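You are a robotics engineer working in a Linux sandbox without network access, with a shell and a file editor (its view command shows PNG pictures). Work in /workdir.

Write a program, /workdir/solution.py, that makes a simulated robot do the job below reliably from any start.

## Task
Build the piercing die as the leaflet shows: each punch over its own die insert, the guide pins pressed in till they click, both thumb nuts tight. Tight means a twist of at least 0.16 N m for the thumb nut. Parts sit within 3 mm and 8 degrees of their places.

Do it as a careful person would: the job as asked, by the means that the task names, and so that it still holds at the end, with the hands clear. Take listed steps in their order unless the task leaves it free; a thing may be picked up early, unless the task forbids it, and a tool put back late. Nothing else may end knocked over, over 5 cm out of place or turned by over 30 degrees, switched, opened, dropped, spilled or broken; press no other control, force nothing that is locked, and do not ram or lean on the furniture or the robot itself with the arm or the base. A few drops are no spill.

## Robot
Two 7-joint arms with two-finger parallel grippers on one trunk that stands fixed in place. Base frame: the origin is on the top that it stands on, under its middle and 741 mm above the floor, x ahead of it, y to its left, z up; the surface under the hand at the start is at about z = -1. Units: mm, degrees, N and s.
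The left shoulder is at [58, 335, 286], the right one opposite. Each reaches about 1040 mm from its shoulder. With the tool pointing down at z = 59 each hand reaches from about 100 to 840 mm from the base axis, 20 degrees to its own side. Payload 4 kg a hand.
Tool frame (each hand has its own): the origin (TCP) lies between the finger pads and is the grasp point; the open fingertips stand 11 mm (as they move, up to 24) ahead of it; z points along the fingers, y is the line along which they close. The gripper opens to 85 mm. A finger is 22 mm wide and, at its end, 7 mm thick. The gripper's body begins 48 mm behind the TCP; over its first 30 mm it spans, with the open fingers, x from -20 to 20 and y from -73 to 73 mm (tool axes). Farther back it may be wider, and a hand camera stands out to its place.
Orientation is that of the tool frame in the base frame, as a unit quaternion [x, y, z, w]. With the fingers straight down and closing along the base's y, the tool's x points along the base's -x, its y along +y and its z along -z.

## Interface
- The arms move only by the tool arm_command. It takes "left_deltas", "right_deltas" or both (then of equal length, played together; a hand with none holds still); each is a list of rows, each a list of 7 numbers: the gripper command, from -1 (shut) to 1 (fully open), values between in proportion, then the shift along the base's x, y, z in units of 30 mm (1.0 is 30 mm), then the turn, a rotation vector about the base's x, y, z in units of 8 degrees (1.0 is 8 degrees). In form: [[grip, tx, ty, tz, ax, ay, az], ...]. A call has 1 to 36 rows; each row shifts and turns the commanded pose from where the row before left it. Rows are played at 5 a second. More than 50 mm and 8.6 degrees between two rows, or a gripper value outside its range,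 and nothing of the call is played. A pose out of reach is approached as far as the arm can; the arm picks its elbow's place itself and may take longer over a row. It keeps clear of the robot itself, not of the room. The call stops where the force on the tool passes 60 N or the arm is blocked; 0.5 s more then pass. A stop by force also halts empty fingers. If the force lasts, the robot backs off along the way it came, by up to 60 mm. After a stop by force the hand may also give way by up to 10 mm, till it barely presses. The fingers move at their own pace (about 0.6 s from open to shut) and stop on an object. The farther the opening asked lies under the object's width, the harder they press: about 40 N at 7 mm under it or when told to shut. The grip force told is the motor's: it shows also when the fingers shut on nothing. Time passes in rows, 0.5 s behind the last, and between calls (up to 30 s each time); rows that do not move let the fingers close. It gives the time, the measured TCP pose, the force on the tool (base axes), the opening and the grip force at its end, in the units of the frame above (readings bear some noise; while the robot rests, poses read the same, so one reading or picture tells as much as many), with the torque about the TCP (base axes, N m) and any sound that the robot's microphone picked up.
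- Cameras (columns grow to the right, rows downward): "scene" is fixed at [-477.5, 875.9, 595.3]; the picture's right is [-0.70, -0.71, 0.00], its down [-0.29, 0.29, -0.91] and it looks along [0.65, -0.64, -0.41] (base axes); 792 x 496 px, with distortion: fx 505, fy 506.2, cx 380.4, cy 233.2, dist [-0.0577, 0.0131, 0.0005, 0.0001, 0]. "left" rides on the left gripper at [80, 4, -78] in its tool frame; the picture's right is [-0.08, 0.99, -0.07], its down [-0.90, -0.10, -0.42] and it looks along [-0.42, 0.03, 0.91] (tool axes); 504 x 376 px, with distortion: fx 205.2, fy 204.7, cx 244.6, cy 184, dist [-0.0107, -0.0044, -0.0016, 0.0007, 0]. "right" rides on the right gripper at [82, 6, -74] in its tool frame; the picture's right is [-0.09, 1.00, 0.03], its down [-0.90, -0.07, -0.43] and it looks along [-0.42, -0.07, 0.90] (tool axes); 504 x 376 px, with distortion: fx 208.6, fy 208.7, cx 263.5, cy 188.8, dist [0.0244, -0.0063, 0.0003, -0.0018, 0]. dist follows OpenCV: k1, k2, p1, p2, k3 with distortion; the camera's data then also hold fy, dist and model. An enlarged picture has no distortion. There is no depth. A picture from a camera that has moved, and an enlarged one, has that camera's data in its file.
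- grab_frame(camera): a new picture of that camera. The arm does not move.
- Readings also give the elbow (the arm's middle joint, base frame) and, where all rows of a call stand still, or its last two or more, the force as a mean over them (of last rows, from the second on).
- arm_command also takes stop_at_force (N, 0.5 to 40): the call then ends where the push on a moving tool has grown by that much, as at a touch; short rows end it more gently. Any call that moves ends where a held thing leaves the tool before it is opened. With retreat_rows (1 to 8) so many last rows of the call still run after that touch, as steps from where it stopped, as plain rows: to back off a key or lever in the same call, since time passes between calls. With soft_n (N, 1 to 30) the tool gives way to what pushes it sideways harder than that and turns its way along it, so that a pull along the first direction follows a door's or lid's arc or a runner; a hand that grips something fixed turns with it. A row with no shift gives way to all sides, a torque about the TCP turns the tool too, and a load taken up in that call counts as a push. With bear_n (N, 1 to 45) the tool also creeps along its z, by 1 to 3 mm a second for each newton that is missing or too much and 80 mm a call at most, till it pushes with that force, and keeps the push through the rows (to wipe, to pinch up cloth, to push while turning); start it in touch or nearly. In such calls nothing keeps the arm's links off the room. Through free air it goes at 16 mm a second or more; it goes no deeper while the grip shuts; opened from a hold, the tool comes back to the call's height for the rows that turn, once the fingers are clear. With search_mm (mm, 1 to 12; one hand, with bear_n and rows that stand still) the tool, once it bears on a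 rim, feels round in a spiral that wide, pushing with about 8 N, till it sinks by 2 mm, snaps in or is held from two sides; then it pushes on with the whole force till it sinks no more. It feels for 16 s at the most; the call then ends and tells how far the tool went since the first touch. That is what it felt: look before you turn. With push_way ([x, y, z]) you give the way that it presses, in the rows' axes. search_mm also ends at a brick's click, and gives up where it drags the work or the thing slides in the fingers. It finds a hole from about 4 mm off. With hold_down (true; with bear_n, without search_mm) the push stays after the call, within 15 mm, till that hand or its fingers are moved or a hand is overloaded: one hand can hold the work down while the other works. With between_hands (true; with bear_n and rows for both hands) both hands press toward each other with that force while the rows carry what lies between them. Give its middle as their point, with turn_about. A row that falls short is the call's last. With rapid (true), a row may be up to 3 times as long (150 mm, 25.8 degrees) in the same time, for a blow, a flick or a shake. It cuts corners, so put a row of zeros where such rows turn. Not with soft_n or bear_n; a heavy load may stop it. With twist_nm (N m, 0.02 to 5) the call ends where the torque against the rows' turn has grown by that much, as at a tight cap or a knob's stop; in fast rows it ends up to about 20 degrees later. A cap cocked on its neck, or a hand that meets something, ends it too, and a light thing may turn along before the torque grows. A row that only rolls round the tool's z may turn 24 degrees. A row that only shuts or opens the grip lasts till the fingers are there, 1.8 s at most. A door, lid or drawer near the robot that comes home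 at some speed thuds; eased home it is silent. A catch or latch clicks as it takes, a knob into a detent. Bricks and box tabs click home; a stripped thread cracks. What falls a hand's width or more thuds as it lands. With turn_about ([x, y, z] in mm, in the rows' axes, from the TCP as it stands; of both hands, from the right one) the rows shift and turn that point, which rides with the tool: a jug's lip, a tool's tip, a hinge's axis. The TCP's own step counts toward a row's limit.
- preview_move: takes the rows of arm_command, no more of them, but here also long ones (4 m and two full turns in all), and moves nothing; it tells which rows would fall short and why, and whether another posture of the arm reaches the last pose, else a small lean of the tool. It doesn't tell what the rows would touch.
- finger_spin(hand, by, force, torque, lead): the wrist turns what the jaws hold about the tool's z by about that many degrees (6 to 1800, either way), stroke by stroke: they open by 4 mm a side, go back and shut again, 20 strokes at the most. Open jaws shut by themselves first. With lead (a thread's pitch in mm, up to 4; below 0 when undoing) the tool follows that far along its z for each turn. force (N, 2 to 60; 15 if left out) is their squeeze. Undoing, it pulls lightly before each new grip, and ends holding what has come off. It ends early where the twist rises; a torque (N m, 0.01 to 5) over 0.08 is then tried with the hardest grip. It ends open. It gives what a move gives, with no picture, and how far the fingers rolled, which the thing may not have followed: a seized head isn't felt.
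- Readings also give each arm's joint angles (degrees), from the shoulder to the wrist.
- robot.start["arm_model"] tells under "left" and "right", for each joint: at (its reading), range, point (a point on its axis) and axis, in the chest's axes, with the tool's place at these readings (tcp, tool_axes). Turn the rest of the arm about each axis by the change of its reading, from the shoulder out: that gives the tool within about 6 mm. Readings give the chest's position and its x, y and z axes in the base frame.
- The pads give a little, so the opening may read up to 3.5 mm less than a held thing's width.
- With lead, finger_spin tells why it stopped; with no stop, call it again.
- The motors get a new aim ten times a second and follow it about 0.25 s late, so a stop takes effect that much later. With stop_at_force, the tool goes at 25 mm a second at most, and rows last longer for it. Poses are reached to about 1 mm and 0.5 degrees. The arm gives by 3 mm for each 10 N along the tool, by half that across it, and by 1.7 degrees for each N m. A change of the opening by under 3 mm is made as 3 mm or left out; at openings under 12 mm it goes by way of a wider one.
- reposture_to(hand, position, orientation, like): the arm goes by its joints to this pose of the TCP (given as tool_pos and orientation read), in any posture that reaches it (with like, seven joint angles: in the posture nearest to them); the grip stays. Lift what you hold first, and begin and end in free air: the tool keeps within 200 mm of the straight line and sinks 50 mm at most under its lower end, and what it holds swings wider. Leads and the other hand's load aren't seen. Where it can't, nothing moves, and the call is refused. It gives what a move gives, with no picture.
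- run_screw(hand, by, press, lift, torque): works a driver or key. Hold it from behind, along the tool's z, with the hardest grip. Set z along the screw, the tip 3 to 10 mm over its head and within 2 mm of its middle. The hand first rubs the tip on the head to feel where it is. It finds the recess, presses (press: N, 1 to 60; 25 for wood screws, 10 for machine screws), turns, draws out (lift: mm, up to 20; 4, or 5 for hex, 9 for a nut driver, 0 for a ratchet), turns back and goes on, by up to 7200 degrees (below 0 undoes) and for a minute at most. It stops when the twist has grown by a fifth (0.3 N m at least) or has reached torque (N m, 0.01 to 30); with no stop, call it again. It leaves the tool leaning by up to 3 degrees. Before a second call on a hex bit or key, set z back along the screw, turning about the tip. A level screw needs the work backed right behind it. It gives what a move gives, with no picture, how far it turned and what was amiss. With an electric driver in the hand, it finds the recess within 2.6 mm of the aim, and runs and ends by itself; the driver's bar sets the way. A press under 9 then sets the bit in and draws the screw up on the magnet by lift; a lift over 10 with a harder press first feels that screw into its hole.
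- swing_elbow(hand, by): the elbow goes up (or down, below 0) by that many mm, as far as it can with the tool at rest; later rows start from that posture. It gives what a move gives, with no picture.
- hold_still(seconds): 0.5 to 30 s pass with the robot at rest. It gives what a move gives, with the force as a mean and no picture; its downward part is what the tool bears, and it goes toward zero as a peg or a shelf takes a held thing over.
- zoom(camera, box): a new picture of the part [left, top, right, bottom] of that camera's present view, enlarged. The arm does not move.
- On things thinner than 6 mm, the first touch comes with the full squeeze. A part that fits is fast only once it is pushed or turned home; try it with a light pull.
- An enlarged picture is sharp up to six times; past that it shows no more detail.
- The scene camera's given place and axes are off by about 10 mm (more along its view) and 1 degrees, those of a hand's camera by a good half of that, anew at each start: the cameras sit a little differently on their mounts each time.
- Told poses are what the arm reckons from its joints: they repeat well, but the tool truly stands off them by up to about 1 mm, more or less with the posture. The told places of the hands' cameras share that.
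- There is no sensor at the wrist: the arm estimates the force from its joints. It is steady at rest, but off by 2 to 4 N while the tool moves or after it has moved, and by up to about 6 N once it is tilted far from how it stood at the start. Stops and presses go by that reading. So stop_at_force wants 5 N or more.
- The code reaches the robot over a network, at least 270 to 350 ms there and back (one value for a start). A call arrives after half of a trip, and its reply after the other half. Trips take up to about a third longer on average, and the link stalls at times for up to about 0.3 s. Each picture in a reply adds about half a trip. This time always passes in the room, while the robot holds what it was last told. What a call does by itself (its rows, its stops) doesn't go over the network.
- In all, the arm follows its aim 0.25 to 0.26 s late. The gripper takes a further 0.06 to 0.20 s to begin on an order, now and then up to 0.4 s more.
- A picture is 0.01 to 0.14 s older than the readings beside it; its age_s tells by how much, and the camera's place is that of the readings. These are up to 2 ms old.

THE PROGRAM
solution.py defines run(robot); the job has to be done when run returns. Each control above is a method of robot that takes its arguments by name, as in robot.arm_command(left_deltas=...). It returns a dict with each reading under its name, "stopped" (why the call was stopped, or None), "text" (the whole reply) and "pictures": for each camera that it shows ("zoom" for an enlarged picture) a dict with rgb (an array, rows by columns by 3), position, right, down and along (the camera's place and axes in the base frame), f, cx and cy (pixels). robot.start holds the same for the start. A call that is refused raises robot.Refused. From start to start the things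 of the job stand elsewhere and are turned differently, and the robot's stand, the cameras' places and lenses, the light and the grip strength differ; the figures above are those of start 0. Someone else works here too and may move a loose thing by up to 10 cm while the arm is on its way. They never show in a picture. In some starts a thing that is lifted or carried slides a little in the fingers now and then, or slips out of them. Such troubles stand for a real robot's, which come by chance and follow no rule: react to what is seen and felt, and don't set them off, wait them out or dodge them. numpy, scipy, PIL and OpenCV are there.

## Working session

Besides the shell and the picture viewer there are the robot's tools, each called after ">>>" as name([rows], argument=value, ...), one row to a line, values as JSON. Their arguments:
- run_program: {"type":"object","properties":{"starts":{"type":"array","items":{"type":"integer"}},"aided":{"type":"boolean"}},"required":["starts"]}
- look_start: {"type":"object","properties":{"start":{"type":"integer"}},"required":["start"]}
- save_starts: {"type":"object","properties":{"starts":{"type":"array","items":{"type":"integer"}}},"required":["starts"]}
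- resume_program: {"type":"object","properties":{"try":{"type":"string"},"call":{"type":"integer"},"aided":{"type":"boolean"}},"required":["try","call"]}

Start 0 reads:
t: 0.0
left_tool_pos: [431.6, 616.4, 303.4]
left_orientation: [0.0, 1.0, 0.0, 0.0]
left_ft_force: [0.2, 0.1, 0.1]
left_ft_torque: [0.01, 0.05, 0.02]
left_gripper_width: 85.3
left_gripper_force: 0.0
left_joint angles: [-21.4, 23.2, 25.1, 79.5, -9.7, 79.5, -133.5]
left_elbow: [213.9, 397.0, 672.1]
right_tool_pos: [375.9, 17.7, 344.6]
right_orientation: [0.0, 1.0, 0.001, 0.001]
right_ft_force: [0.0, -0.1, 0.0]
right_ft_torque: [0.01, -0.01, 0.0]
right_gripper_width: 85.3
right_gripper_force: 0.0
right_joint angles: [48.8, 21.7, 1.9, 72.4, -0.7, 85.8, 133.0]
right_elbow: [167.0, -215.8, 677.0]
chest position: [-0.1, 0.1, 285.8]
chest axes: [[1.0, 0.0, 0.0], [0.0, 1.0, 0.0], [0.0, 0.0, 1.0]]
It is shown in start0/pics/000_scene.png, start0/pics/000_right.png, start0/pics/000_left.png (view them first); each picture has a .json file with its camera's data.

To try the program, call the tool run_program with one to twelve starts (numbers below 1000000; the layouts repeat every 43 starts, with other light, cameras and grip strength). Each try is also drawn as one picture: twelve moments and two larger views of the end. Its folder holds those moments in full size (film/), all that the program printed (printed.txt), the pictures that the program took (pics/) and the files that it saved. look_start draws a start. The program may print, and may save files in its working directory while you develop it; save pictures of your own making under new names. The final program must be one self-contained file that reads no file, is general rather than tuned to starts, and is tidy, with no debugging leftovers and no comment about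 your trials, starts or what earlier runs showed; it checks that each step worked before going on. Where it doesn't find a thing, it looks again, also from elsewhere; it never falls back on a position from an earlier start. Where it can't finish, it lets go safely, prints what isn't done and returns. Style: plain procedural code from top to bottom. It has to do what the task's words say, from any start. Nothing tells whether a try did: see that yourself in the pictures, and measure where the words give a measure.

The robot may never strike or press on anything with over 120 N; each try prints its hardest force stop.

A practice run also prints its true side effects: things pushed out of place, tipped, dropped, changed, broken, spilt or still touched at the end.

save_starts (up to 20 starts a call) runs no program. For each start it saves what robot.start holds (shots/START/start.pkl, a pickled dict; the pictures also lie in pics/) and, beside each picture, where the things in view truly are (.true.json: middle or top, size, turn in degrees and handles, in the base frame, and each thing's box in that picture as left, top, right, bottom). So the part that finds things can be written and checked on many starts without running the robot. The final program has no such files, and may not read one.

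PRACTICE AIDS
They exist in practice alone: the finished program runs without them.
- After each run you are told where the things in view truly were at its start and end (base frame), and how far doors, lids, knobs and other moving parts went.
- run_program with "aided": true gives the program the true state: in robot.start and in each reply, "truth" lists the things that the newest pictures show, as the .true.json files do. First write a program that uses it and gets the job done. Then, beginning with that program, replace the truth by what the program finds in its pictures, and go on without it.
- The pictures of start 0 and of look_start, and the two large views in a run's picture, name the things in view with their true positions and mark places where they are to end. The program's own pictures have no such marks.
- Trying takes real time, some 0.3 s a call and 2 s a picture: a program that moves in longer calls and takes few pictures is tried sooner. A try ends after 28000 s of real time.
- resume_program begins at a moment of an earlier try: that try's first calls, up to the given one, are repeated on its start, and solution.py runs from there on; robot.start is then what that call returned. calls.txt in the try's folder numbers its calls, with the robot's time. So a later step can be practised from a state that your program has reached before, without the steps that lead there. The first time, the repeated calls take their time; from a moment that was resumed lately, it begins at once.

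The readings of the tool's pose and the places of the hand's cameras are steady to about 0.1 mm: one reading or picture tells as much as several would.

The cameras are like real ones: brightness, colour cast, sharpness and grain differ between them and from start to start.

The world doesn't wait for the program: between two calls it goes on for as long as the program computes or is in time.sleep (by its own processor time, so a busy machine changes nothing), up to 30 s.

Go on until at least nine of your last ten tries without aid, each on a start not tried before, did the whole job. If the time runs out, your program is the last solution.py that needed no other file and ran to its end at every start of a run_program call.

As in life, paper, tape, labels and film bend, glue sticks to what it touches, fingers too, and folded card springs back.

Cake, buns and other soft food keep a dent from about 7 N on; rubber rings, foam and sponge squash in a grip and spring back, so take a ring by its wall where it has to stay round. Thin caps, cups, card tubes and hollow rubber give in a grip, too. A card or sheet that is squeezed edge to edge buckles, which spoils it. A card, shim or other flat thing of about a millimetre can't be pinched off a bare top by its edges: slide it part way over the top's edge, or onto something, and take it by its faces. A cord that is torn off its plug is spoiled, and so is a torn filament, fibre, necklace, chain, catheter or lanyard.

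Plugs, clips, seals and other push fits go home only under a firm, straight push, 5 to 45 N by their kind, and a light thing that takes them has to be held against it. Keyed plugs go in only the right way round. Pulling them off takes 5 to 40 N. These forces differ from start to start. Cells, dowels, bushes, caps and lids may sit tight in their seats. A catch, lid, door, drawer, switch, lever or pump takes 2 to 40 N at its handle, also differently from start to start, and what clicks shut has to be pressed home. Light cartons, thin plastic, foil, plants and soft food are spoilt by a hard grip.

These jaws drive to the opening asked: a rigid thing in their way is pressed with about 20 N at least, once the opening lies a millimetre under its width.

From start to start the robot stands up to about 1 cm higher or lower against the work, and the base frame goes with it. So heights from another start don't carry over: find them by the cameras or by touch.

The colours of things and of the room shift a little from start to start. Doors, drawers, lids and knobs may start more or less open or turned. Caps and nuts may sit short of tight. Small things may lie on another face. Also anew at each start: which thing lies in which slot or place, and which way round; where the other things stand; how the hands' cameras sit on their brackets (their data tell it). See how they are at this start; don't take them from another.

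```bash
cd /workdir; ls -laR . | head -50; cat start0/pics/*.json; nproc; free -g
```

```text
.:
total 16
drwxr-xr-x  4 agent agent 4096 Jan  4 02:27 .
drwxr-xr-x 22 root  root  4096 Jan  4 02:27 ..
drwxr-xr-x  2 agent agent 4096 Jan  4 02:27 pics
drwxr-xr-x  3 agent agent 4096 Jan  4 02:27 start0

./pics:
total 8
drwxr-xr-x 2 agent agent 4096 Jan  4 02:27 .
drwxr-xr-x 4 agent agent 4096 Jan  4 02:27 ..

./start0:
total 12
drwxr-xr-x 3 agent agent 4096 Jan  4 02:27 .
drwxr-xr-x 4 agent agent 4096 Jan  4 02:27 ..
drwxr-xr-x 2 agent agent 4096 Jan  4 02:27 pics

./start0/pics:
total 1140
drwxr-xr-x 2 agent agent   4096 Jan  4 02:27 .
drwxr-xr-x 3 agent agent   4096 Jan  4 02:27 ..
-rw-r--r-- 1 agent agent    275 Jan  1  1970 000_left.json
-rw-r--r-- 1 agent agent 264133 Jan  1  1970 000_left.png
-rw-r--r-- 1 agent agent    273 Jan  1  1970 000_right.json
-rw-r--r-- 1 agent agent 282761 Jan  1  1970 000_right.png
-rw-r--r-- 1 agent agent    274 Jan  1  1970 000_scene.json
-rw-r--r-- 1 agent agent 592202 Jan  1  1970 000_scene.png
{"position": [353.0, 621.7, 381.5], "right": [0.0811, 0.9943, 0.0692], "down": [0.9038, -0.1026, 0.4155], "along": [0.4203, 0.0287, -0.9069], "f": 205.2, "cx": 244.6, "cy": 184.0, "fy": 204.7, "dist": [-0.0107, -0.0044, -0.0016, 0.0007, 0], "model": "radial", "age_s": 0.036}{"position": [293.5, 22.4, 418.7], "right": [0.0948, 0.995, -0.0314], "down": [0.9012, -0.0724, 0.4274], "along": [0.423, -0.0688, -0.9035], "f": 208.6, "cx": 263.5, "cy": 188.8, "fy": 208.7, "dist": [0.0244, -0.0063, 0.0003, -0.0018, 0], "model": "radial", "age_s": 0.024}{"position": [-477.5, 875.9, 595.3], "right": [-0.702, -0.7122, 0.0], "down": [-0.2914, 0.2872, -0.9125], "along": [0.6499, -0.6405, -0.4091], "f": 505.0, "cx": 380.4, "cy": 233.2, "fy": 506.2, "dist": [-0.0577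, 0.0131, 0.0005, 0.0001, 0], "model": "radial", "age_s": 0.038}2
               total        used        free      shared  buff/cache   available
Mem:               3           0           3           0           0           3
Swap:              0           0           0
```

View /workdir/start0/pics/000_scene.png

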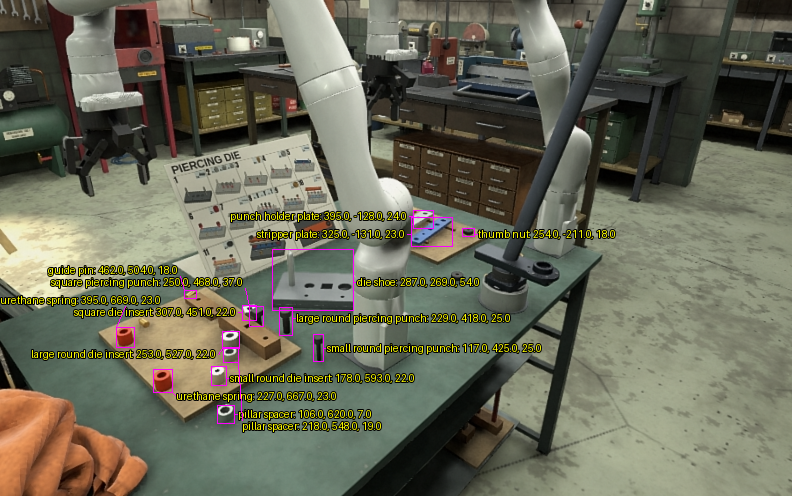

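View /workdir/start0/pics/000_right.png

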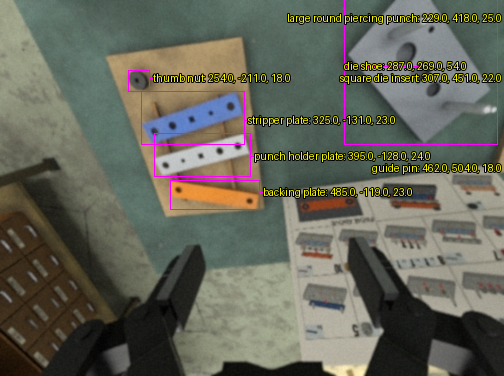

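View /workdir/start0/pics/000_left.png

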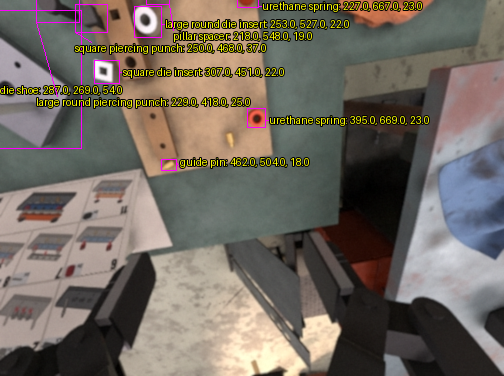

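>>> save_starts(starts=[0,1,2,3,4,5,6,7,8,9,10,11,12,13,14,15,16,17,18,19])

```text
shots/0: start.pkl, pics/000_scene.true.json, pics/000_right.true.json, pics/000_left.true.json
shots/1: start.pkl, pics/000_scene.true.json, pics/000_right.true.json, pics/000_left.true.json
shots/2: start.pkl, pics/000_scene.true.json, pics/000_right.true.json, pics/000_left.true.json
shots/3: start.pkl, pics/000_scene.true.json, pics/000_right.true.json, pics/000_left.true.json
shots/4: start.pkl, pics/000_scene.true.json, pics/000_right.true.json, pics/000_left.true.json
shots/5: start.pkl, pics/000_scene.true.json, pics/000_right.true.json, pics/000_left.true.json
shots/6: start.pkl, pics/000_scene.true.json, pics/000_right.true.json, pics/000_left.true.json
shots/7: start.pkl, pics/000_scene.true.json, pics/000_right.true.json, pics/000_left.true.json
shots/8: start.pkl, pics/000_scene.true.json, pics/000_right.true.json, pics/000_left.true.json
shots/9: start.pkl, pics/000_scene.true.json, pics/000_right.true.json, pics/000_left.true.json
shots/10: start.pkl, pics/000_scene.true.json, pics/000_right.true.json, pics/000_left.true.json
shots/11: start.pkl, pics/000_scene.true.json, pics/000_right.true.json, pics/000_left.true.json
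shots/12: start.pkl, pics/000_scene.true.json, pics/000_right.true.json, pics/000_left.true.json
shots/13: start.pkl, pics/000_scene.true.json, pics/000_right.true.json, pics/000_left.true.json
shots/14: start.pkl, pics/000_scene.true.json, pics/000_right.true.json, pics/000_left.true.json
shots/15: start.pkl, pics/000_scene.true.json, pics/000_right.true.json, pics/000_left.true.json
shots/16: start.pkl, pics/000_scene.true.json, pics/000_right.true.json, pics/000_left.true.json
shots/17: start.pkl, pics/000_scene.true.json, pics/000_right.true.json, pics/000_left.true.json
shots/18: start.pkl, pics/000_scene.true.json, pics/000_right.true.json, pics/000_left.true.json
shots/19: start.pkl, pics/000_scene.true.json, pics/000_right.true.json, pics/000_left.true.json
```

```bash
cd /workdir; cat > solution.py <<'EOF'
import numpy as np
from PIL import Image
def run(robot):
    s = robot.start
    print({k:(v if k not in ('pictures',) else list(v)) for k,v in s.items()})
    for i,box in enumerate([[155,120,345,290],[160,130,260,215],[235,125,335,210],[180,195,280,285],[250,180,345,270],[255,235,375,325],[90,275,340,435],[400,195,500,265]]):
        r = robot.zoom(camera='scene', box=box)
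        print(r['text'])
        p = r['pictures']['zoom']
        print({k:v for k,v in p.items() if k!='rgb'}, p['rgb'].shape)
EOF
```

```text
(no output)
```

>>> run_program(starts=[0], aided=true)

```text
start 0: the program ran to its end; ended at 4 s after 8 calls; force stops 0; side effects: none; picture: runs/002_start0/film.png
truly, at the start (base frame, mm): die shoe middle [287.0, 269.0, 54.0], turned -136.0 degrees; small round die insert middle [178.0, 593.0, 22.0], turned -71.0 degrees; small round piercing punch middle [117.0, 425.0, 25.0], turned -39.0 degrees; square die insert middle [307.0, 451.0, 22.0], turned -19.0 degrees; square piercing punch middle [250.0, 468.0, 37.0], turned -82.0 degrees; large round die insert middle [253.0, 527.0, 22.0], turned 126.0 degrees; large round piercing punch middle [229.0, 418.0, 25.0], turned 126.0 degrees; pillar spacer middle [106.0, 620.0, 7.0], turned -87.0 degrees; urethane spring middle [227.0, 667.0, 23.0], turned -71.0 degrees; pillar spacer middle [218.0, 548.0, 19.0], turned -80.0 degrees; urethane spring middle [395.0, 669.0, 23.0], turned 13.0 degrees; stripper plate middle [325.0, -131.0, 23.0], turned -78.0 degrees; punch holder plate middle [395.0, -128.0, 24.0], turned 100.0 degrees; backing plate middle [485.0, -119.0, 23.0], turned 76.0 degrees; guide pin middle [462.0, 504.0, 18.0], turned -132.0 degrees; thumb nut middle [254.0, -211.0, 18.0], turned -50.0 degrees
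truly, at the end (base frame, mm): die shoe middle [287.0, 269.0, 54.0], turned -136.0 degrees; small round die insert middle [178.0, 593.0, 22.0], turned -71.0 degrees; small round piercing punch middle [117.0, 425.0, 25.0], turned -39.0 degrees; square die insert middle [307.0, 451.0, 22.0], turned -19.0 degrees; square piercing punch middle [250.0, 468.0, 37.0], turned -82.0 degrees; large round die insert middle [253.0, 527.0, 22.0], turned 126.0 degrees; large round piercing punch middle [229.0, 418.0, 25.0], turned 126.0 degrees; pillar spacer middle [106.0, 620.0, 7.0], turned -87.0 degrees; urethane spring middle [227.0, 667.0, 23.0], turned -71.0 degrees; pillar spacer middle [218.0, 548.0, 19.0], turned -80.0 degrees; urethane spring middle [395.0, 669.0, 23.0], turned 13.0 degrees; stripper plate middle [325.0, -131.0, 23.0], turned -78.0 degrees; punch holder plate middle [395.0, -128.0, 24.0], turned 100.0 degrees; backing plate middle [485.0, -119.0, 23.0], turned 76.0 degrees; guide pin middle [462.0, 504.0, 18.0], turned -132.0 degrees; thumb nut middle [254.0, -211.0, 18.0], turned -50.0 degrees
se, False, False], 'tcp': [375.9, 17.8, 58.8], 'tool_axes': [[-1.0, -0.0004, -0.0011], [-0.0004, 1.0, 0.0011], [0.0011, 0.0011, -1.0]]}}}
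2.90 times; it has an f, cx and cy of its own
{'position': array([-477.5,  875.9,  595.3]), 'right': array([-0.702 , -0.7122,  0.    ]), 'down': array([-0.2914,  0.2872, -0.9125]), 'along': array([ 0.6499, -0.6405, -0.4091]), 'f': 1462.8, 'cx': 778.4, 'cy': 332.0, 'age_s': 0.039} (498, 792, 3)
5.78 times; it has an f, cx and cy of its own
{'position': array([-477.5,  875.9,  595.3]), 'right': array([-0.702 , -0.7122,  0.    ]), 'down': array([-0.2914,  0.2872, -0.9125]), 'along': array([ 0.6499, -0.6405, -0.4091]), 'f': 2918.2, 'cx': 1390.5, 'cy': 603.2, 'age_s': 0.026} (498, 792, 3)
5.81 times; it has an f, cx and cy of its own
{'position': array([-477.5,  875.9,  595.3]), 'right': array([-0.702 , -0.7122,  0.    ]), 'down': array([-0.2914,  0.2872, -0.9125]), 'along': array([ 0.6499, -0.6405, -0.4091]), 'f': 2936.2, 'cx': 953.9, 'cy': 632.6, 'age_s': 0.043} (498, 792, 3)
5.50 times; it has an f, cx and cy of its own
{'position': array([-477.5,  875.9,  595.3]), 'right': array([-0.702 , -0.7122,  0.    ]), 'down': array([-0.2914,  0.2872, -0.9125]), 'along': array([ 0.6499, -0.6405, -0.4091]), 'f': 2775.9, 'cx': 1228.4, 'cy': 211.6, 'age_s': 0.04} (498, 792, 3)
5.52 times; it has an f, cx and cy of its own
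{'position': array([-477.5,  875.9,  595.3]), 'right': array([-0.702 , -0.7122,  0.    ]), 'down': array([-0.2914,  0.2872, -0.9125]), 'along': array([ 0.6499, -0.6405, -0.4091]), 'f': 2789.6, 'cx': 855.5, 'cy': 294.6, 'age_s': 0.024} (498, 792, 3)
5.52 times; it has an f, cx and cy of its own
{'position': array([-477.5,  875.9,  595.3]), 'right': array([-0.702 , -0.7122,  0.    ]), 'down': array([-0.2914,  0.2872, -0.9125]), 'along': array([ 0.6499, -0.6405, -0.4091]), 'f': 2786.8, 'cx': 758.6, 'cy': -9.8, 'age_s': 0.047} (498, 792, 3)
3.02 times; it has an f, cx and cy of its own
{'position': array([-477.5,  875.9,  595.3]), 'right': array([-0.702 , -0.7122,  0.    ]), 'down': array([-0.2914,  0.2872, -0.9125]), 'along': array([ 0.6499, -0.6405, -0.4091]), 'f': 1526.4, 'cx': 907.7, 'cy': -126.1, 'age_s': 0.038} (498, 792, 3)
7.11 times; it has an f, cx and cy of its own
{'position': array([-477.5,  875.9,  595.3]), 'right': array([-0.702 , -0.7122,  0.    ]), 'down': array([-0.2914,  0.2872, -0.9125]), 'along': array([ 0.6499, -0.6405, -0.4091]), 'f': 3591.5, 'cx': -100.7, 'cy': 271.9, 'age_s': 0.032} (498, 792, 3)
```

```bash
cd /workdir; ls -R runs/002_start0; head -c 12000 runs/002_start0/printed.txt; echo; cat shots/0/pics/000_scene.true.json
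```

```text
runs/002_start0:
calls.txt
film
film.png
pics
printed.txt
solution.py

runs/002_start0/film:
00_0s.png
01_0s.png
02_0s.png
03_0s.png
04_0s.png
05_0s.png
06_4s.png
07_4s.png
08_4s.png
09_4s.png
10_4s.png
11_4s.png

runs/002_start0/pics:
000_left.json
000_left.png
000_right.json
000_right.png
000_scene.json
000_scene.png
001_zoom.json
001_zoom.png
002_zoom.json
002_zoom.png
003_zoom.json
003_zoom.png
004_zoom.json
004_zoom.png
005_zoom.json
005_zoom.png
006_zoom.json
006_zoom.png
007_zoom.json
007_zoom.png
008_zoom.json
008_zoom.png
{'stopped': None, 'text': 't: 0.0\nleft_tool_pos: [431.6, 616.4, 303.4]\nleft_orientation: [0.0, 1.0, 0.0, 0.0]\nleft_ft_force: [0.2, 0.1, 0.1]\nleft_ft_torque: [0.01, 0.05, 0.02]\nleft_gripper_width: 85.3\nleft_gripper_force: 0.0\nleft_joint angles: [-21.4, 23.2, 25.1, 79.5, -9.7, 79.5, -133.5]\nleft_elbow: [213.9, 397.0, 672.1]\nright_tool_pos: [375.9, 17.7, 344.6]\nright_orientation: [0.0, 1.0, 0.001, 0.001]\nright_ft_force: [0.0, -0.1, 0.0]\nright_ft_torque: [0.01, -0.01, 0.0]\nright_gripper_width: 85.3\nright_gripper_force: 0.0\nright_joint angles: [48.8, 21.7, 1.9, 72.4, -0.7, 85.8, 133.0]\nright_elbow: [167.0, -215.8, 677.0]\nchest position: [-0.1, 0.1, 285.8]\nchest axes: [[1.0, 0.0, 0.0], [0.0, 1.0, 0.0], [0.0, 0.0, 1.0]]', 't': 0.0, 'left_tool_pos': [431.6, 616.4, 303.4], 'left_orientation': [0.0, 1.0, 0.0, 0.0], 'left_ft_force': [0.2, 0.1, 0.1], 'left_ft_torque': [0.01, 0.05, 0.02], 'left_gripper_width': 85.3, 'left_gripper_force': 0.0, 'left_joint angles': [-21.4, 23.2, 25.1, 79.5, -9.7, 79.5, -133.5], 'left_elbow': [213.9, 397.0, 672.1], 'right_tool_pos': [375.9, 17.7, 344.6], 'right_orientation': [0.0, 1.0, 0.001, 0.001], 'right_ft_force': [0.0, -0.1, 0.0], 'right_ft_torque': [0.01, -0.01, 0.0], 'right_gripper_width':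 85.3, 'right_gripper_force': 0.0, 'right_joint angles': [48.8, 21.7, 1.9, 72.4, -0.7, 85.8, 133.0], 'right_elbow': [167.0, -215.8, 677.0], 'chest position': [-0.1, 0.1, 285.8], 'chest axes': [[1.0, 0.0, 0.0], [0.0, 1.0, 0.0], [0.0, 0.0, 1.0]], 'truth': [{'name': 'die shoe', 'centre': [287.0, 269.0, 54.0], 'size': [220.0, 120.0, 110.0], 'yaw': -136.0, 'tilt': 0, 'foot_top_z': [-1.0, 109.0]}, {'name': 'small round die insert', 'centre': [178.0, 593.0, 22.0], 'size': [22.0, 22.0, 22.0], 'yaw': -71.0, 'tilt': 0, 'foot_top_z': [11.0, 33.0]}, {'name': 'small round piercing punch', 'centre': [117.0, 425.0, 25.0], 'size': [16.0, 16.0, 53.0], 'yaw': -39.0, 'tilt': 0, 'foot_top_z': [-1.0, 52.0]}, {'name': 'square die insert', 'centre': [307.0, 451.0, 22.0], 'size': [24.0, 24.0, 22.0], 'yaw': -19.0, 'tilt': 0, 'foot_top_z': [11.0, 33.0]}, {'name': 'square piercing punch', 'centre': [250.0, 468.0, 37.0], 'size': [18.0, 18.0, 53.0], 'yaw': -82.0, 'tilt': 0, 'foot_top_z': [11.0, 64.0]}, {'name': 'large round die insert', 'centre': [253.0, 527.0, 22.0], 'size': [30.0, 30.0, 22.0], 'yaw': 126.0, 'tilt': 0, 'foot_top_z': [11.0, 33.0]}, {'name': 'large round piercing punch', 'centre': [229.0, 418.0, 25.0], 'size': [22.0, 22.0, 53.0], 'yaw': 126.0, 'tilt': 0, 'foot_top_z': [-1.0, 52.0]}, {'name': 'pillar spacer', 'centre': [106.0, 620.0, 7.0], 'size': [24.0, 24.0, 16.0], 'yaw': -87.0, 'tilt': 0, 'foot_top_z': [-1.0, 15.0]}, {'name': 'urethane spring', 'centre': [227.0, 667.0, 23.0], 'size': [27.0, 27.0, 25.0], 'yaw': -71.0, 'tilt': 0, 'foot_top_z': [11.0, 36.0]}, {'name': 'pillar spacer', 'centre': [218.0, 548.0, 19.0], 'size': [24.0, 24.0, 16.0], 'yaw': -80.0, 'tilt': 0, 'foot_top_z': [11.0, 27.0]}, {'name': 'urethane spring', 'centre': [395.0, 669.0, 23.0], 'size': [27.0, 27.0, 25.0], 'yaw':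 13.0, 'tilt': 0, 'foot_top_z': [11.0, 36.0]}, {'name': 'stripper plate', 'centre': [325.0, -131.0, 23.0], 'size': [190.0, 38.0, 8.0], 'yaw': -78.0, 'tilt': 0, 'foot_top_z': [19.0, 27.0]}, {'name': 'punch holder plate', 'centre': [395.0, -128.0, 24.0], 'size': [190.0, 38.0, 10.0], 'yaw': 100.0, 'tilt': 0, 'foot_top_z': [19.0, 29.0]}, {'name': 'backing plate', 'centre': [485.0, -119.0, 23.0], 'size': [190.0, 38.0, 8.0], 'yaw': 76.0, 'tilt': 0, 'foot_top_z': [19.0, 27.0]}, {'name': 'guide pin', 'centre': [462.0, 504.0, 18.0], 'size': [14.0, 14.0, 26.0], 'yaw': -132.0, 'tilt': 90, 'foot_top_z': [11.0, 25.0]}, {'name': 'thumb nut', 'centre': [254.0, -211.0, 18.0], 'size': [30.0, 29.0, 14.0], 'yaw': -50.0, 'tilt': 0, 'foot_top_z': [11.0, 25.0]}], 'pictures': ['scene', 'right', 'left'], 'arm_model': {'left': {'at': [-21.37, 23.17, 25.1, 79.5, -9.74, 79.48, -133.54], 'range': [[-175.0, 175.0], [-126.0, 126.0], [-175.0, 175.0], [2.0, 145.0], [-175.0, 175.0], [-117.0, 117.0], [-175.0, 175.0]], 'point': [[60.0, 330.0, -128.3], [58.0, 335.0, 0.0], [132.8, 371.1, 193.4], [214.3, 396.8, 385.8], [359.9, 540.9, 346.6], [431.7, 616.3, 327.2], [431.7, 616.3, 159.8]], 'axis': [[0.0, 0.0, -1.0], [-0.3644, 0.9312, 0.0], [0.3665, 0.1434, 0.9193], [-0.6932, 0.7011, 0.167], [0.677, 0.7129, -0.1828], [-0.7251, 0.6887, 0.0006], [-0.0006, 0.0002, -1.0]], 'slides': [False, False, False, False, False, False, False], 'tcp': [431.6, 616.3, 17.7], 'tool_axes': [[-1.0, -0.0002, 0.0006], [-0.0002, 1.0, 0.0002], [-0.0006, 0.0002, -1.0]]}, 'right': {'at': [48.78, 21.69, 1.86, 72.44, -0.69, 85.79, 133.02], 'range': [[-175.0, 175.0], [-126.0, 126.0], [-175.0, 175.0], [2.0, 145.0], [-175.0, 175.0], [-117.0, 117.0], [-175.0, 175.0]], 'point': [[60.0, -330.0, -128.3], [64.0, -333.5, 0.0], [120.1, -279.3, 195.5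], [166.6, -216.4, 390.9], [303.7, -60.0, 375.9], [375.7, 17.4, 368.3], [375.7, 17.7, 200.8]], 'axis': [[0.0, 0.0, 1.0], [-0.7522, 0.6589, 0.0], [-0.2435, -0.278, -0.9292], [-0.7319, 0.6813, -0.012], [-0.6802, -0.7295, 0.0718], [-0.7314, 0.6819, 0.0], [-0.0011, -0.0011, 1.0]], 'slides': [False, False, False, False, False, False, False], 'tcp': [375.9, 17.8, 58.8], 'tool_axes': [[-1.0, -0.0004, -0.0011], [-0.0004, 1.0, 0.0011], [0.0011, 0.0011, -1.0]]}}}
2.90 times; it has an f, cx and cy of its own
{'position': array([-477.5,  875.9,  595.3]), 'right': array([-0.702 , -0.7122,  0.    ]), 'down': array([-0.2914,  0.2872, -0.9125]), 'along': array([ 0.6499, -0.6405, -0.4091]), 'f': 1462.8, 'cx': 778.4, 'cy': 332.0, 'age_s': 0.039} (498, 792, 3)
5.78 times; it has an f, cx and cy of its own
{'position': array([-477.5,  875.9,  595.3]), 'right': array([-0.702 , -0.7122,  0.    ]), 'down': array([-0.2914,  0.2872, -0.9125]), 'along': array([ 0.6499, -0.6405, -0.4091]), 'f': 2918.2, 'cx': 1390.5, 'cy': 603.2, 'age_s': 0.026} (498, 792, 3)
5.81 times; it has an f, cx and cy of its own
{'position': array([-477.5,  875.9,  595.3]), 'right': array([-0.702 , -0.7122,  0.    ]), 'down': array([-0.2914,  0.2872, -0.9125]), 'along': array([ 0.6499, -0.6405, -0.4091]), 'f': 2936.2, 'cx': 953.9, 'cy': 632.6, 'age_s': 0.043} (498, 792, 3)
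5.50 times; it has an f, cx and cy of its own
{'position': array([-477.5,  875.9,  595.3]), 'right': array([-0.702 , -0.7122,  0.    ]), 'down': array([-0.2914,  0.2872, -0.9125]), 'along': array([ 0.6499, -0.6405, -0.4091]), 'f': 2775.9, 'cx': 1228.4, 'cy': 211.6, 'age_s': 0.04} (498, 792, 3)
5.52 times; it has an f, cx and cy of its own
{'position': array([-477.5,  875.9,  595.3]), 'right': array([-0.702 , -0.7122,  0.    ]), 'down': array([-0.2914,  0.2872, -0.9125]), 'along': array([ 0.6499, -0.6405, -0.4091]), 'f': 2789.6, 'cx': 855.5, 'cy': 294.6, 'age_s': 0.024} (498, 792, 3)
5.52 times; it has an f, cx and cy of its own
{'position': array([-477.5,  875.9,  595.3]), 'right': array([-0.702 , -0.7122,  0.    ]), 'down': array([-0.2914,  0.2872, -0.9125]), 'along': array([ 0.6499, -0.6405, -0.4091]), 'f': 2786.8, 'cx': 758.6, 'cy': -9.8, 'age_s': 0.047} (498, 792, 3)
3.02 times; it has an f, cx and cy of its own
{'position': array([-477.5,  875.9,  595.3]), 'right': array([-0.702 , -0.7122,  0.    ]), 'down': array([-0.2914,  0.2872, -0.9125]), 'along': array([ 0.6499, -0.6405, -0.4091]), 'f': 1526.4, 'cx': 907.7, 'cy': -126.1, 'age_s': 0.038} (498, 792, 3)
7.11 times; it has an f, cx and cy of its own
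{'position': array([-477.5,  875.9,  595.3]), 'right': array([-0.702 , -0.7122,  0.    ]), 'down': array([-0.2914,  0.2872, -0.9125]), 'along': array([ 0.6499, -0.6405, -0.4091]), 'f': 3591.5, 'cx': -100.7, 'cy': 271.9, 'age_s': 0.032} (498, 792, 3)

{"time_s": 0.0, "things": [{"name": "die shoe", "centre": [287.0, 269.0, 54.0], "size": [220.0, 120.0, 110.0], "yaw": -136.0, "tilt": 0, "foot_top_z": [-1.0, 109.0], "box": [272, 249, 353, 310]}, {"name": "small round die insert", "centre": [178.0, 593.0, 22.0], "size": [22.0, 22.0, 22.0], "yaw": -71.0, "tilt": 0, "foot_top_z": [11.0, 33.0], "box": [211, 366, 226, 385]}, {"name": "small round piercing punch", "centre": [117.0, 425.0, 25.0], "size": [16.0, 16.0, 53.0], "yaw": -39.0, "tilt": 0, "foot_top_z": [-1.0, 52.0], "box": [313, 334, 323, 361]}, {"name": "square die insert", "centre": [307.0, 451.0, 22.0], "size": [24.0, 24.0, 22.0], "yaw": -19.0, "tilt": 0, "foot_top_z": [11.0, 33.0], "box": [242, 305, 256, 320]}, {"name": "square piercing punch", "centre": [250.0, 468.0, 37.0], "size": [18.0, 18.0, 53.0], "yaw": -82.0, "tilt": 0, "foot_top_z": [11.0, 64.0], "box": [249, 306, 263, 326]}, {"name": "large round die insert", "centre": [253.0, 527.0, 22.0], "size": [30.0, 30.0, 22.0], "yaw": 126.0, "tilt": 0, "foot_top_z": [11.0, 33.0], "box": [222, 331, 239, 348]}, {"name": "large round piercing punch", "centre": [229.0, 418.0, 25.0], "size": [22.0, 22.0, 53.0], "yaw": 126.0, "tilt": 0, "foot_top_z": [-1.0, 52.0], "box": [279, 307, 292, 335]}, {"name": "pillar spacer", "centre": [106.0, 620.0, 7.0], "size": [24.0, 24.0, 16.0], "yaw": -87.0, "tilt": 0, "foot_top_z": [-1.0, 15.0], "box": [217, 405, 234, 423]}, {"name": "urethane spring", "centre": [227.0, 667.0, 23.0], "size": [27.0, 27.0, 25.0], "yaw": -71.0, "tilt": 0, "foot_top_z":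 [11.0, 36.0], "box": [153, 369, 172, 392]}, {"name": "pillar spacer", "centre": [218.0, 548.0, 19.0], "size": [24.0, 24.0, 16.0], "yaw": -80.0, "tilt": 0, "foot_top_z": [11.0, 27.0], "box": [223, 347, 238, 362]}, {"name": "urethane spring", "centre": [395.0, 669.0, 23.0], "size": [27.0, 27.0, 25.0], "yaw": 13.0, "tilt": 0, "foot_top_z": [11.0, 36.0], "box": [116, 327, 134, 347]}, {"name": "stripper plate", "centre": [325.0, -131.0, 23.0], "size": [190.0, 38.0, 8.0], "yaw": -78.0, "tilt": 0, "foot_top_z": [19.0, 27.0], "box": [411, 217, 452, 246]}, {"name": "punch holder plate", "centre": [395.0, -128.0, 24.0], "size": [190.0, 38.0, 10.0], "yaw": 100.0, "tilt": 0, "foot_top_z": [19.0, 29.0], "box": [413, 210, 433, 228]}, {"name": "backing plate", "centre": [485.0, -119.0, 23.0], "size": [190.0, 38.0, 8.0], "yaw": 76.0, "tilt": 0, "foot_top_z": [19.0, 27.0]}, {"name": "guide pin", "centre": [462.0, 504.0, 18.0], "size": [14.0, 14.0, 26.0], "yaw": -132.0, "tilt": 90, "foot_top_z": [11.0, 25.0], "box": [184, 290, 196, 298]}, {"name": "thumb nut", "centre": [254.0, -211.0, 18.0], "size": [30.0, 29.0, 14.0], "yaw": -50.0, "tilt": 0, "foot_top_z": [11.0, 25.0], "box": [462, 228, 474, 236]}]}
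```

View /workdir/runs/002_start0/pics/001_zoom.png

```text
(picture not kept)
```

View /workdir/runs/002_start0/pics/006_zoom.png

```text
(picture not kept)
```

View /workdir/runs/002_start0/pics/007_zoom.png

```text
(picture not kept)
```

View /workdir/runs/002_start0/pics/008_zoom.png

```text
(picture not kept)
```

View /workdir/runs/002_start0/pics/002_zoom.png

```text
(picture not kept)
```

View /workdir/runs/002_start0/pics/003_zoom.png

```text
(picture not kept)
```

View /workdir/runs/002_start0/pics/004_zoom.png

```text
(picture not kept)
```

View /workdir/runs/002_start0/pics/005_zoom.png

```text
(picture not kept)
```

```bash
cd /workdir; cat > /tmp/a.py <<'EOF'
import json,glob,pickle
for s in range(20):
    seen={}
    for c in ['scene','left','right']:
        for t in json.load(open(f'shots/{s}/pics/000_{c}.true.json'))['things']:
            seen[(t['name'],tuple(t['centre']))]=t
    st=pickle.load(open(f'shots/{s}/start.pkl','rb'))
    print('== start',s, st['left_tool_pos'],st['right_tool_pos'], st['pictures']['scene']['position'])
    for k,t in sorted(seen.items()):
        print('   ',t['name'].ljust(28),t['centre'],t['size'],t['yaw'],t['tilt'],t['foot_top_z'], {k:v for k,v in t.items() if k not in ('name','centre','size','yaw','tilt','foot_top_z','box')} or '')
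EOF
python3 /tmp/a.py > /tmp/all.txt; head -110 /tmp/all.txt
```

```text
== start 0 [431.6, 616.4, 303.4] [375.9, 17.7, 344.6] [-477.5  875.9  595.3]
    backing plate                [485.0, -119.0, 23.0] [190.0, 38.0, 8.0] 76.0 0 [19.0, 27.0] 
    die shoe                     [287.0, 269.0, 54.0] [220.0, 120.0, 110.0] -136.0 0 [-1.0, 109.0] 
    guide pin                    [462.0, 504.0, 18.0] [14.0, 14.0, 26.0] -132.0 90 [11.0, 25.0] 
    large round die insert       [253.0, 527.0, 22.0] [30.0, 30.0, 22.0] 126.0 0 [11.0, 33.0] 
    large round piercing punch   [229.0, 418.0, 25.0] [22.0, 22.0, 53.0] 126.0 0 [-1.0, 52.0] 
    pillar spacer                [106.0, 620.0, 7.0] [24.0, 24.0, 16.0] -87.0 0 [-1.0, 15.0] 
    pillar spacer                [218.0, 548.0, 19.0] [24.0, 24.0, 16.0] -80.0 0 [11.0, 27.0] 
    punch holder plate           [395.0, -128.0, 24.0] [190.0, 38.0, 10.0] 100.0 0 [19.0, 29.0] 
    small round die insert       [178.0, 593.0, 22.0] [22.0, 22.0, 22.0] -71.0 0 [11.0, 33.0] 
    small round piercing punch   [117.0, 425.0, 25.0] [16.0, 16.0, 53.0] -39.0 0 [-1.0, 52.0] 
    square die insert            [307.0, 451.0, 22.0] [24.0, 24.0, 22.0] -19.0 0 [11.0, 33.0] 
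    square piercing punch        [250.0, 468.0, 37.0] [18.0, 18.0, 53.0] -82.0 0 [11.0, 64.0] 
    stripper plate               [325.0, -131.0, 23.0] [190.0, 38.0, 8.0] -78.0 0 [19.0, 27.0] 
    thumb nut                    [254.0, -211.0, 18.0] [30.0, 29.0, 14.0] -50.0 0 [11.0, 25.0] 
    urethane spring              [227.0, 667.0, 23.0] [27.0, 27.0, 25.0] -71.0 0 [11.0, 36.0] 
    urethane spring              [395.0, 669.0, 23.0] [27.0, 27.0, 25.0] 13.0 0 [11.0, 36.0] 
== start 1 [427.9, 168.2, 254.8] [435.2, -148.0, 295.6] [-88.  -13.5 795.3]
    backing plate                [361.0, -431.0, 18.0] [190.0, 38.0, 8.0] 81.0 0 [14.0, 22.0] 
    die shoe                     [276.0, -94.0, 49.0] [220.0, 120.0, 110.0] 98.0 0 [-6.0, 105.0] 
    large round die insert       [307.0, 296.0, 17.0] [30.0, 30.0, 22.0] 66.0 0 [6.0, 28.0] 
    large round piercing punch   [302.0, 142.0, 21.0] [22.0, 22.0, 53.0] -178.0 0 [-6.0, 47.0] 
    pillar collar                [218.0, -281.0, 1.0] [23.0, 23.0, 12.0] 171.0 0 [-6.0, 7.0] 
    pillar collar                [275.0, -393.0, 13.0] [23.0, 23.0, 12.0] -150.0 0 [6.0, 19.0] 
    pillar spacer                [189.0, 364.0, 14.0] [24.0, 24.0, 16.0] -68.0 0 [6.0, 22.0] 
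    pillar spacer                [254.0, 150.0, 8.0] [24.0, 24.0, 16.0] 180.0 41 [-9.0, 24.0] 
    punch holder plate           [533.0, -437.0, 19.0] [190.0, 38.0, 10.0] -108.0 0 [14.0, 24.0] 
    small round die insert       [174.0, 268.0, 5.0] [22.0, 22.0, 22.0] 30.0 0 [-6.0, 16.0] 
    small round piercing punch   [151.0, 152.0, 21.0] [16.0, 16.0, 53.0] -4.0 0 [-6.0, 47.0] 
    square die insert            [260.0, 265.0, 17.0] [24.0, 24.0, 22.0] 100.0 0 [6.0, 28.0] 
    square piercing punch        [312.0, 192.0, 33.0] [18.0, 18.0, 53.0] -88.0 0 [6.0, 59.0] 
    stripper plate               [452.0, -443.0, 18.0] [190.0, 38.0, 8.0] 82.0 0 [14.0, 22.0] 
    urethane spring              [467.0, 183.0, 19.0] [27.0, 27.0, 25.0] -44.0 0 [6.0, 31.0] 
    urethane spring              [553.0, 232.0, 7.0] [27.0, 27.0, 25.0] -80.0 90 [-11.0, 25.0] 
== start 2 [477.2, 505.5, 266.1] [376.1, 15.2, 312.4] [-293.4 1800.6  712.5]
    backing plate                [394.0, -145.0, 18.0] [190.0, 38.0, 8.0] -85.0 0 [14.0, 22.0] 
    die shoe                     [356.0, 162.0, 49.0] [220.0, 120.0, 110.0] -91.0 0 [-6.0, 105.0] 
    large round die insert       [220.0, -96.0, 17.0] [30.0, 30.0, 22.0] -115.0 0 [6.0, 28.0] 
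    large round piercing punch   [353.0, 391.0, 4.0] [22.0, 22.0, 53.0] -171.0 84 [-14.0, 22.0] 
    pillar collar                [72.0, -53.0, 1.0] [23.0, 23.0, 12.0] 113.0 0 [-6.0, 7.0] 
    pillar collar                [116.0, -202.0, 1.0] [23.0, 23.0, 12.0] -46.0 0 [-6.0, 7.0] 
    pillar spacer                [362.0, 525.0, 14.0] [24.0, 24.0, 16.0] 130.0 0 [6.0, 22.0] 
    pillar spacer                [500.0, 545.0, 14.0] [24.0, 24.0, 16.0] 29.0 0 [6.0, 22.0] 
    punch holder plate           [291.0, -128.0, 19.0] [190.0, 38.0, 10.0] -113.0 0 [14.0, 24.0] 
    small round die insert       [182.0, 631.0, 5.0] [22.0, 22.0, 22.0] -91.0 0 [-6.0, 16.0] 
    small round piercing punch   [188.0, 453.0, 21.0] [16.0, 16.0, 53.0] 89.0 0 [-6.0, 47.0] 
    square die insert            [443.0, 644.0, 17.0] [24.0, 24.0, 22.0] -130.0 0 [6.0, 28.0] 
    square piercing punch        [258.0, 506.0, 33.0] [18.0, 18.0, 53.0] -171.0 0 [6.0, 59.0] 
    stripper plate               [477.0, -138.0, 18.0] [190.0, 38.0, 8.0] 94.0 0 [14.0, 22.0] 
    urethane spring              [237.0, 630.0, 19.0] [27.0, 27.0, 25.0] -69.0 0 [6.0, 31.0] 
    urethane spring              [249.0, 584.0, 19.0] [27.0, 27.0, 25.0] -143.0 0 [6.0, 31.0] 
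== start 3 [439.3, 319.8, 339.5] [371.4, -60.6, 324.5] [-760.4  674.9  902.1]
    backing plate                [414.0, -371.0, 17.0] [190.0, 38.0, 8.0] 84.0 0 [13.0, 21.0] 
    die shoe                     [269.0, -54.0, 48.0] [220.0, 120.0, 110.0] 170.0 0 [-7.0, 103.0] 
    guide pin                    [295.0, 389.0, 12.0] [14.0, 14.0, 26.0] -147.0 90 [4.0, 20.0] 
    large round die insert       [233.0, -311.0, 16.0] [30.0, 30.0, 22.0] 55.0 0 [5.0, 27.0] 
    large round piercing punch   [361.0, 214.0, 31.0] [22.0, 22.0, 53.0] 0.0 0 [5.0, 58.0] 
    pillar collar                [94.0, -258.0, -1.0] [23.0, 23.0, 12.0] 163.0 0 [-7.0, 5.0] 
    pillar collar                [201.0, -402.0, -1.0] [23.0, 23.0, 12.0] -14.0 0 [-7.0, 5.0] 
    pillar spacer                [172.0, 179.0, 6.0] [24.0, 24.0, 16.0] 112.0 38 [-10.0, 22.0] 
    pillar spacer                [359.0, 349.0, 13.0] [24.0, 24.0, 16.0] 128.0 0 [5.0, 21.0] 
    punch holder plate           [471.0, -413.0, 18.0] [190.0, 38.0, 10.0] 77.0 0 [13.0, 23.0] 
    small round piercing punch   [128.0, 186.0, 19.0] [16.0, 16.0, 53.0] -114.0 0 [-7.0, 46.0] 
    square die insert            [257.0, 327.0, 16.0] [24.0, 24.0, 22.0] -106.0 0 [5.0, 27.0] 
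    square piercing punch        [244.0, 183.0, 19.0] [18.0, 18.0, 53.0] 14.0 0 [-7.0, 46.0] 
    stripper plate               [319.0, -365.0, 17.0] [190.0, 38.0, 8.0] 102.0 0 [13.0, 21.0] 
    urethane spring              [189.0, 340.0, 17.0] [27.0, 27.0, 25.0] -166.0 0 [5.0, 30.0] 
    urethane spring              [443.0, 335.0, 17.0] [27.0, 27.0, 25.0] -82.0 0 [5.0, 30.0] 
== start 4 [439.2, 611.3, 245.0] [372.5, 51.6, 268.2] [-325.3 1564.2 1252.1]
    backing plate                [437.0, -184.0, 24.0] [190.0, 38.0, 8.0] 78.0 0 [20.0, 28.0] 
    die shoe                     [377.0, 149.0, 55.0] [220.0, 120.0, 110.0] 101.0 0 [0.0, 110.0] 
    large round die insert       [386.0, 490.0, 23.0] [30.0, 30.0, 22.0] 42.0 0 [12.0, 34.0] 
    large round piercing punch   [355.0, 418.0, 38.0] [22.0, 22.0, 53.0] -143.0 0 [12.0, 65.0] 
    pillar collar                [112.0, -50.0, 6.0] [23.0, 23.0, 12.0] -176.0 0 [0.0, 12.0] 
    pillar collar                [124.0, -210.0, 6.0] [23.0, 23.0, 12.0] 125.0 0 [0.0, 12.0] 
    pillar spacer                [200.0, 472.0, 8.0] [24.0, 24.0, 16.0] -17.0 0 [0.0, 16.0] 
    pillar spacer                [451.0, 627.0, 20.0] [24.0, 24.0, 16.0] 50.0 0 [12.0, 28.0] 
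    punch holder plate           [360.0, -183.0, 25.0] [190.0, 38.0, 10.0] 81.0 0 [20.0, 30.0] 
    small round die insert       [194.0, 613.0, 11.0] [22.0, 22.0, 22.0] -67.0 0 [0.0, 22.0] 
    small round piercing punch   [206.0, 515.0, 26.0] [16.0, 16.0, 53.0] 130.0 0 [0.0, 53.0] 
    square die insert            [289.0, 360.0, 11.0] [24.0, 24.0, 22.0] 34.0 0 [0.0, 22.0] 
    square piercing punch        [310.0, 411.0, 38.0] [18.0, 18.0, 53.0] 156.0 0 [12.0, 65.0] 
    stripper plate               [270.0, -135.0, 24.0] [190.0, 38.0, 8.0] -107.0 0 [20.0, 28.0] 
    urethane spring              [335.0, 524.0, 24.0] [27.0, 27.0, 25.0] 94.0 0 [12.0, 37.0] 
    urethane spring              [426.0, 554.0, 24.0] [27.0, 27.0, 25.0] -136.0 0 [12.0, 37.0] 
== start 5 [397.8, 447.0, 314.2] [369.4, 73.0, 324.4] [-192.6 1795.5  910.4]
    backing plate                [388.0, -182.0, 18.0] [190.0, 38.0, 8.0] 68.0 0 [14.0, 22.0] 
    die shoe                     [355.0, 228.0, 49.0] [220.0, 120.0, 110.0] -62.0 0 [-6.0, 104.0] 
    guide pin                    [574.0, 537.0, 13.0] [14.0, 14.0, 26.0] -102.0 90 [6.0, 20.0] 
    large round die insert       [216.0, -136.0, 17.0] [30.0, 30.0, 22.0] 48.0 0 [6.0, 28.0] 
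    large round piercing punch   [375.0, 429.0, 32.0] [22.0, 22.0, 53.0] -66.0 0 [6.0, 59.0] 
    pillar collar                [231.0, -43.0, 12.0] [23.0, 23.0, 12.0] 67.0 0 [6.0, 18.0] 
    pillar spacer                [207.0, 536.0, 2.0] [24.0, 24.0, 16.0] 45.0 0 [-6.0, 10.0] 
    pillar spacer                [398.0, 501.0, 14.0] [24.0, 24.0, 16.0] 142.0 0 [6.0, 22.0] 
    punch holder plate           [311.0, -139.0, 19.0] [190.0, 38.0, 10.0] -106.0 0 [14.0, 24.0] 
    small round die insert       [246.0, 634.0, 5.0] [22.0, 22.0, 22.0] 97.0 0 [-6.0, 16.0] 
    small round piercing punch   [323.0, 591.0, 32.0] [16.0, 16.0, 53.0] -126.0 0 [6.0, 59.0] 
    square die insert            [531.0, 560.0, 17.0] [24.0, 24.0, 22.0] 157.0 0 [6.0, 28.0] 
    square piercing punch        [389.0, 393.0, 20.0] [18.0, 18.0, 53.0] 48.0 0 [-6.0, 47.0] 
    stripper plate               [466.0, -184.0, 18.0] [190.0, 38.0, 8.0] -108.0 0 [14.0, 22.0] 
    urethane spring              [283.0, 434.0, 18.0] [27.0, 27.0, 25.0] 14.0 0 [6.0, 31.0] 
    urethane spring              [471.0, 411.0, 18.0] [27.0, 27.0, 25.0] -130.0 0 [6.0, 31.0] 
== start 6 [438.7, 548.0, 244.7] [376.1, 1.0, 271.6] [  36.9 1082.   610.6]
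    backing plate                [401.0, -215.0, 14.0] [190.0, 38.0, 8.0] 88.0 0 [10.0, 18.0] 
    die shoe                     [277.0, 50.0, 45.0] [220.0, 120.0, 110.0] 177.0 0 [-10.0, 101.0] 
    guide pin                    [569.0, 610.0, 9.0] [14.0, 14.0, 26.0] -173.0 90 [2.0, 16.0] 
    large round die insert       [333.0, 370.0, 1.0] [30.0, 30.0, 22.0] -51.0 0 [-10.0, 12.0] 
    large round piercing punch   [386.0, 362.0, 17.0] [22.0, 22.0, 53.0] 106.0 0 [-10.0, 43.0] 
    pillar collar                [231.0, -120.0, 9.0] [23.0, 23.0, 12.0] -113.0 0 [2.0, 15.0] 
    pillar spacer                [198.0, 615.0, -2.0] [24.0, 24.0, 16.0] -166.0 0 [-10.0, 6.0] 
```

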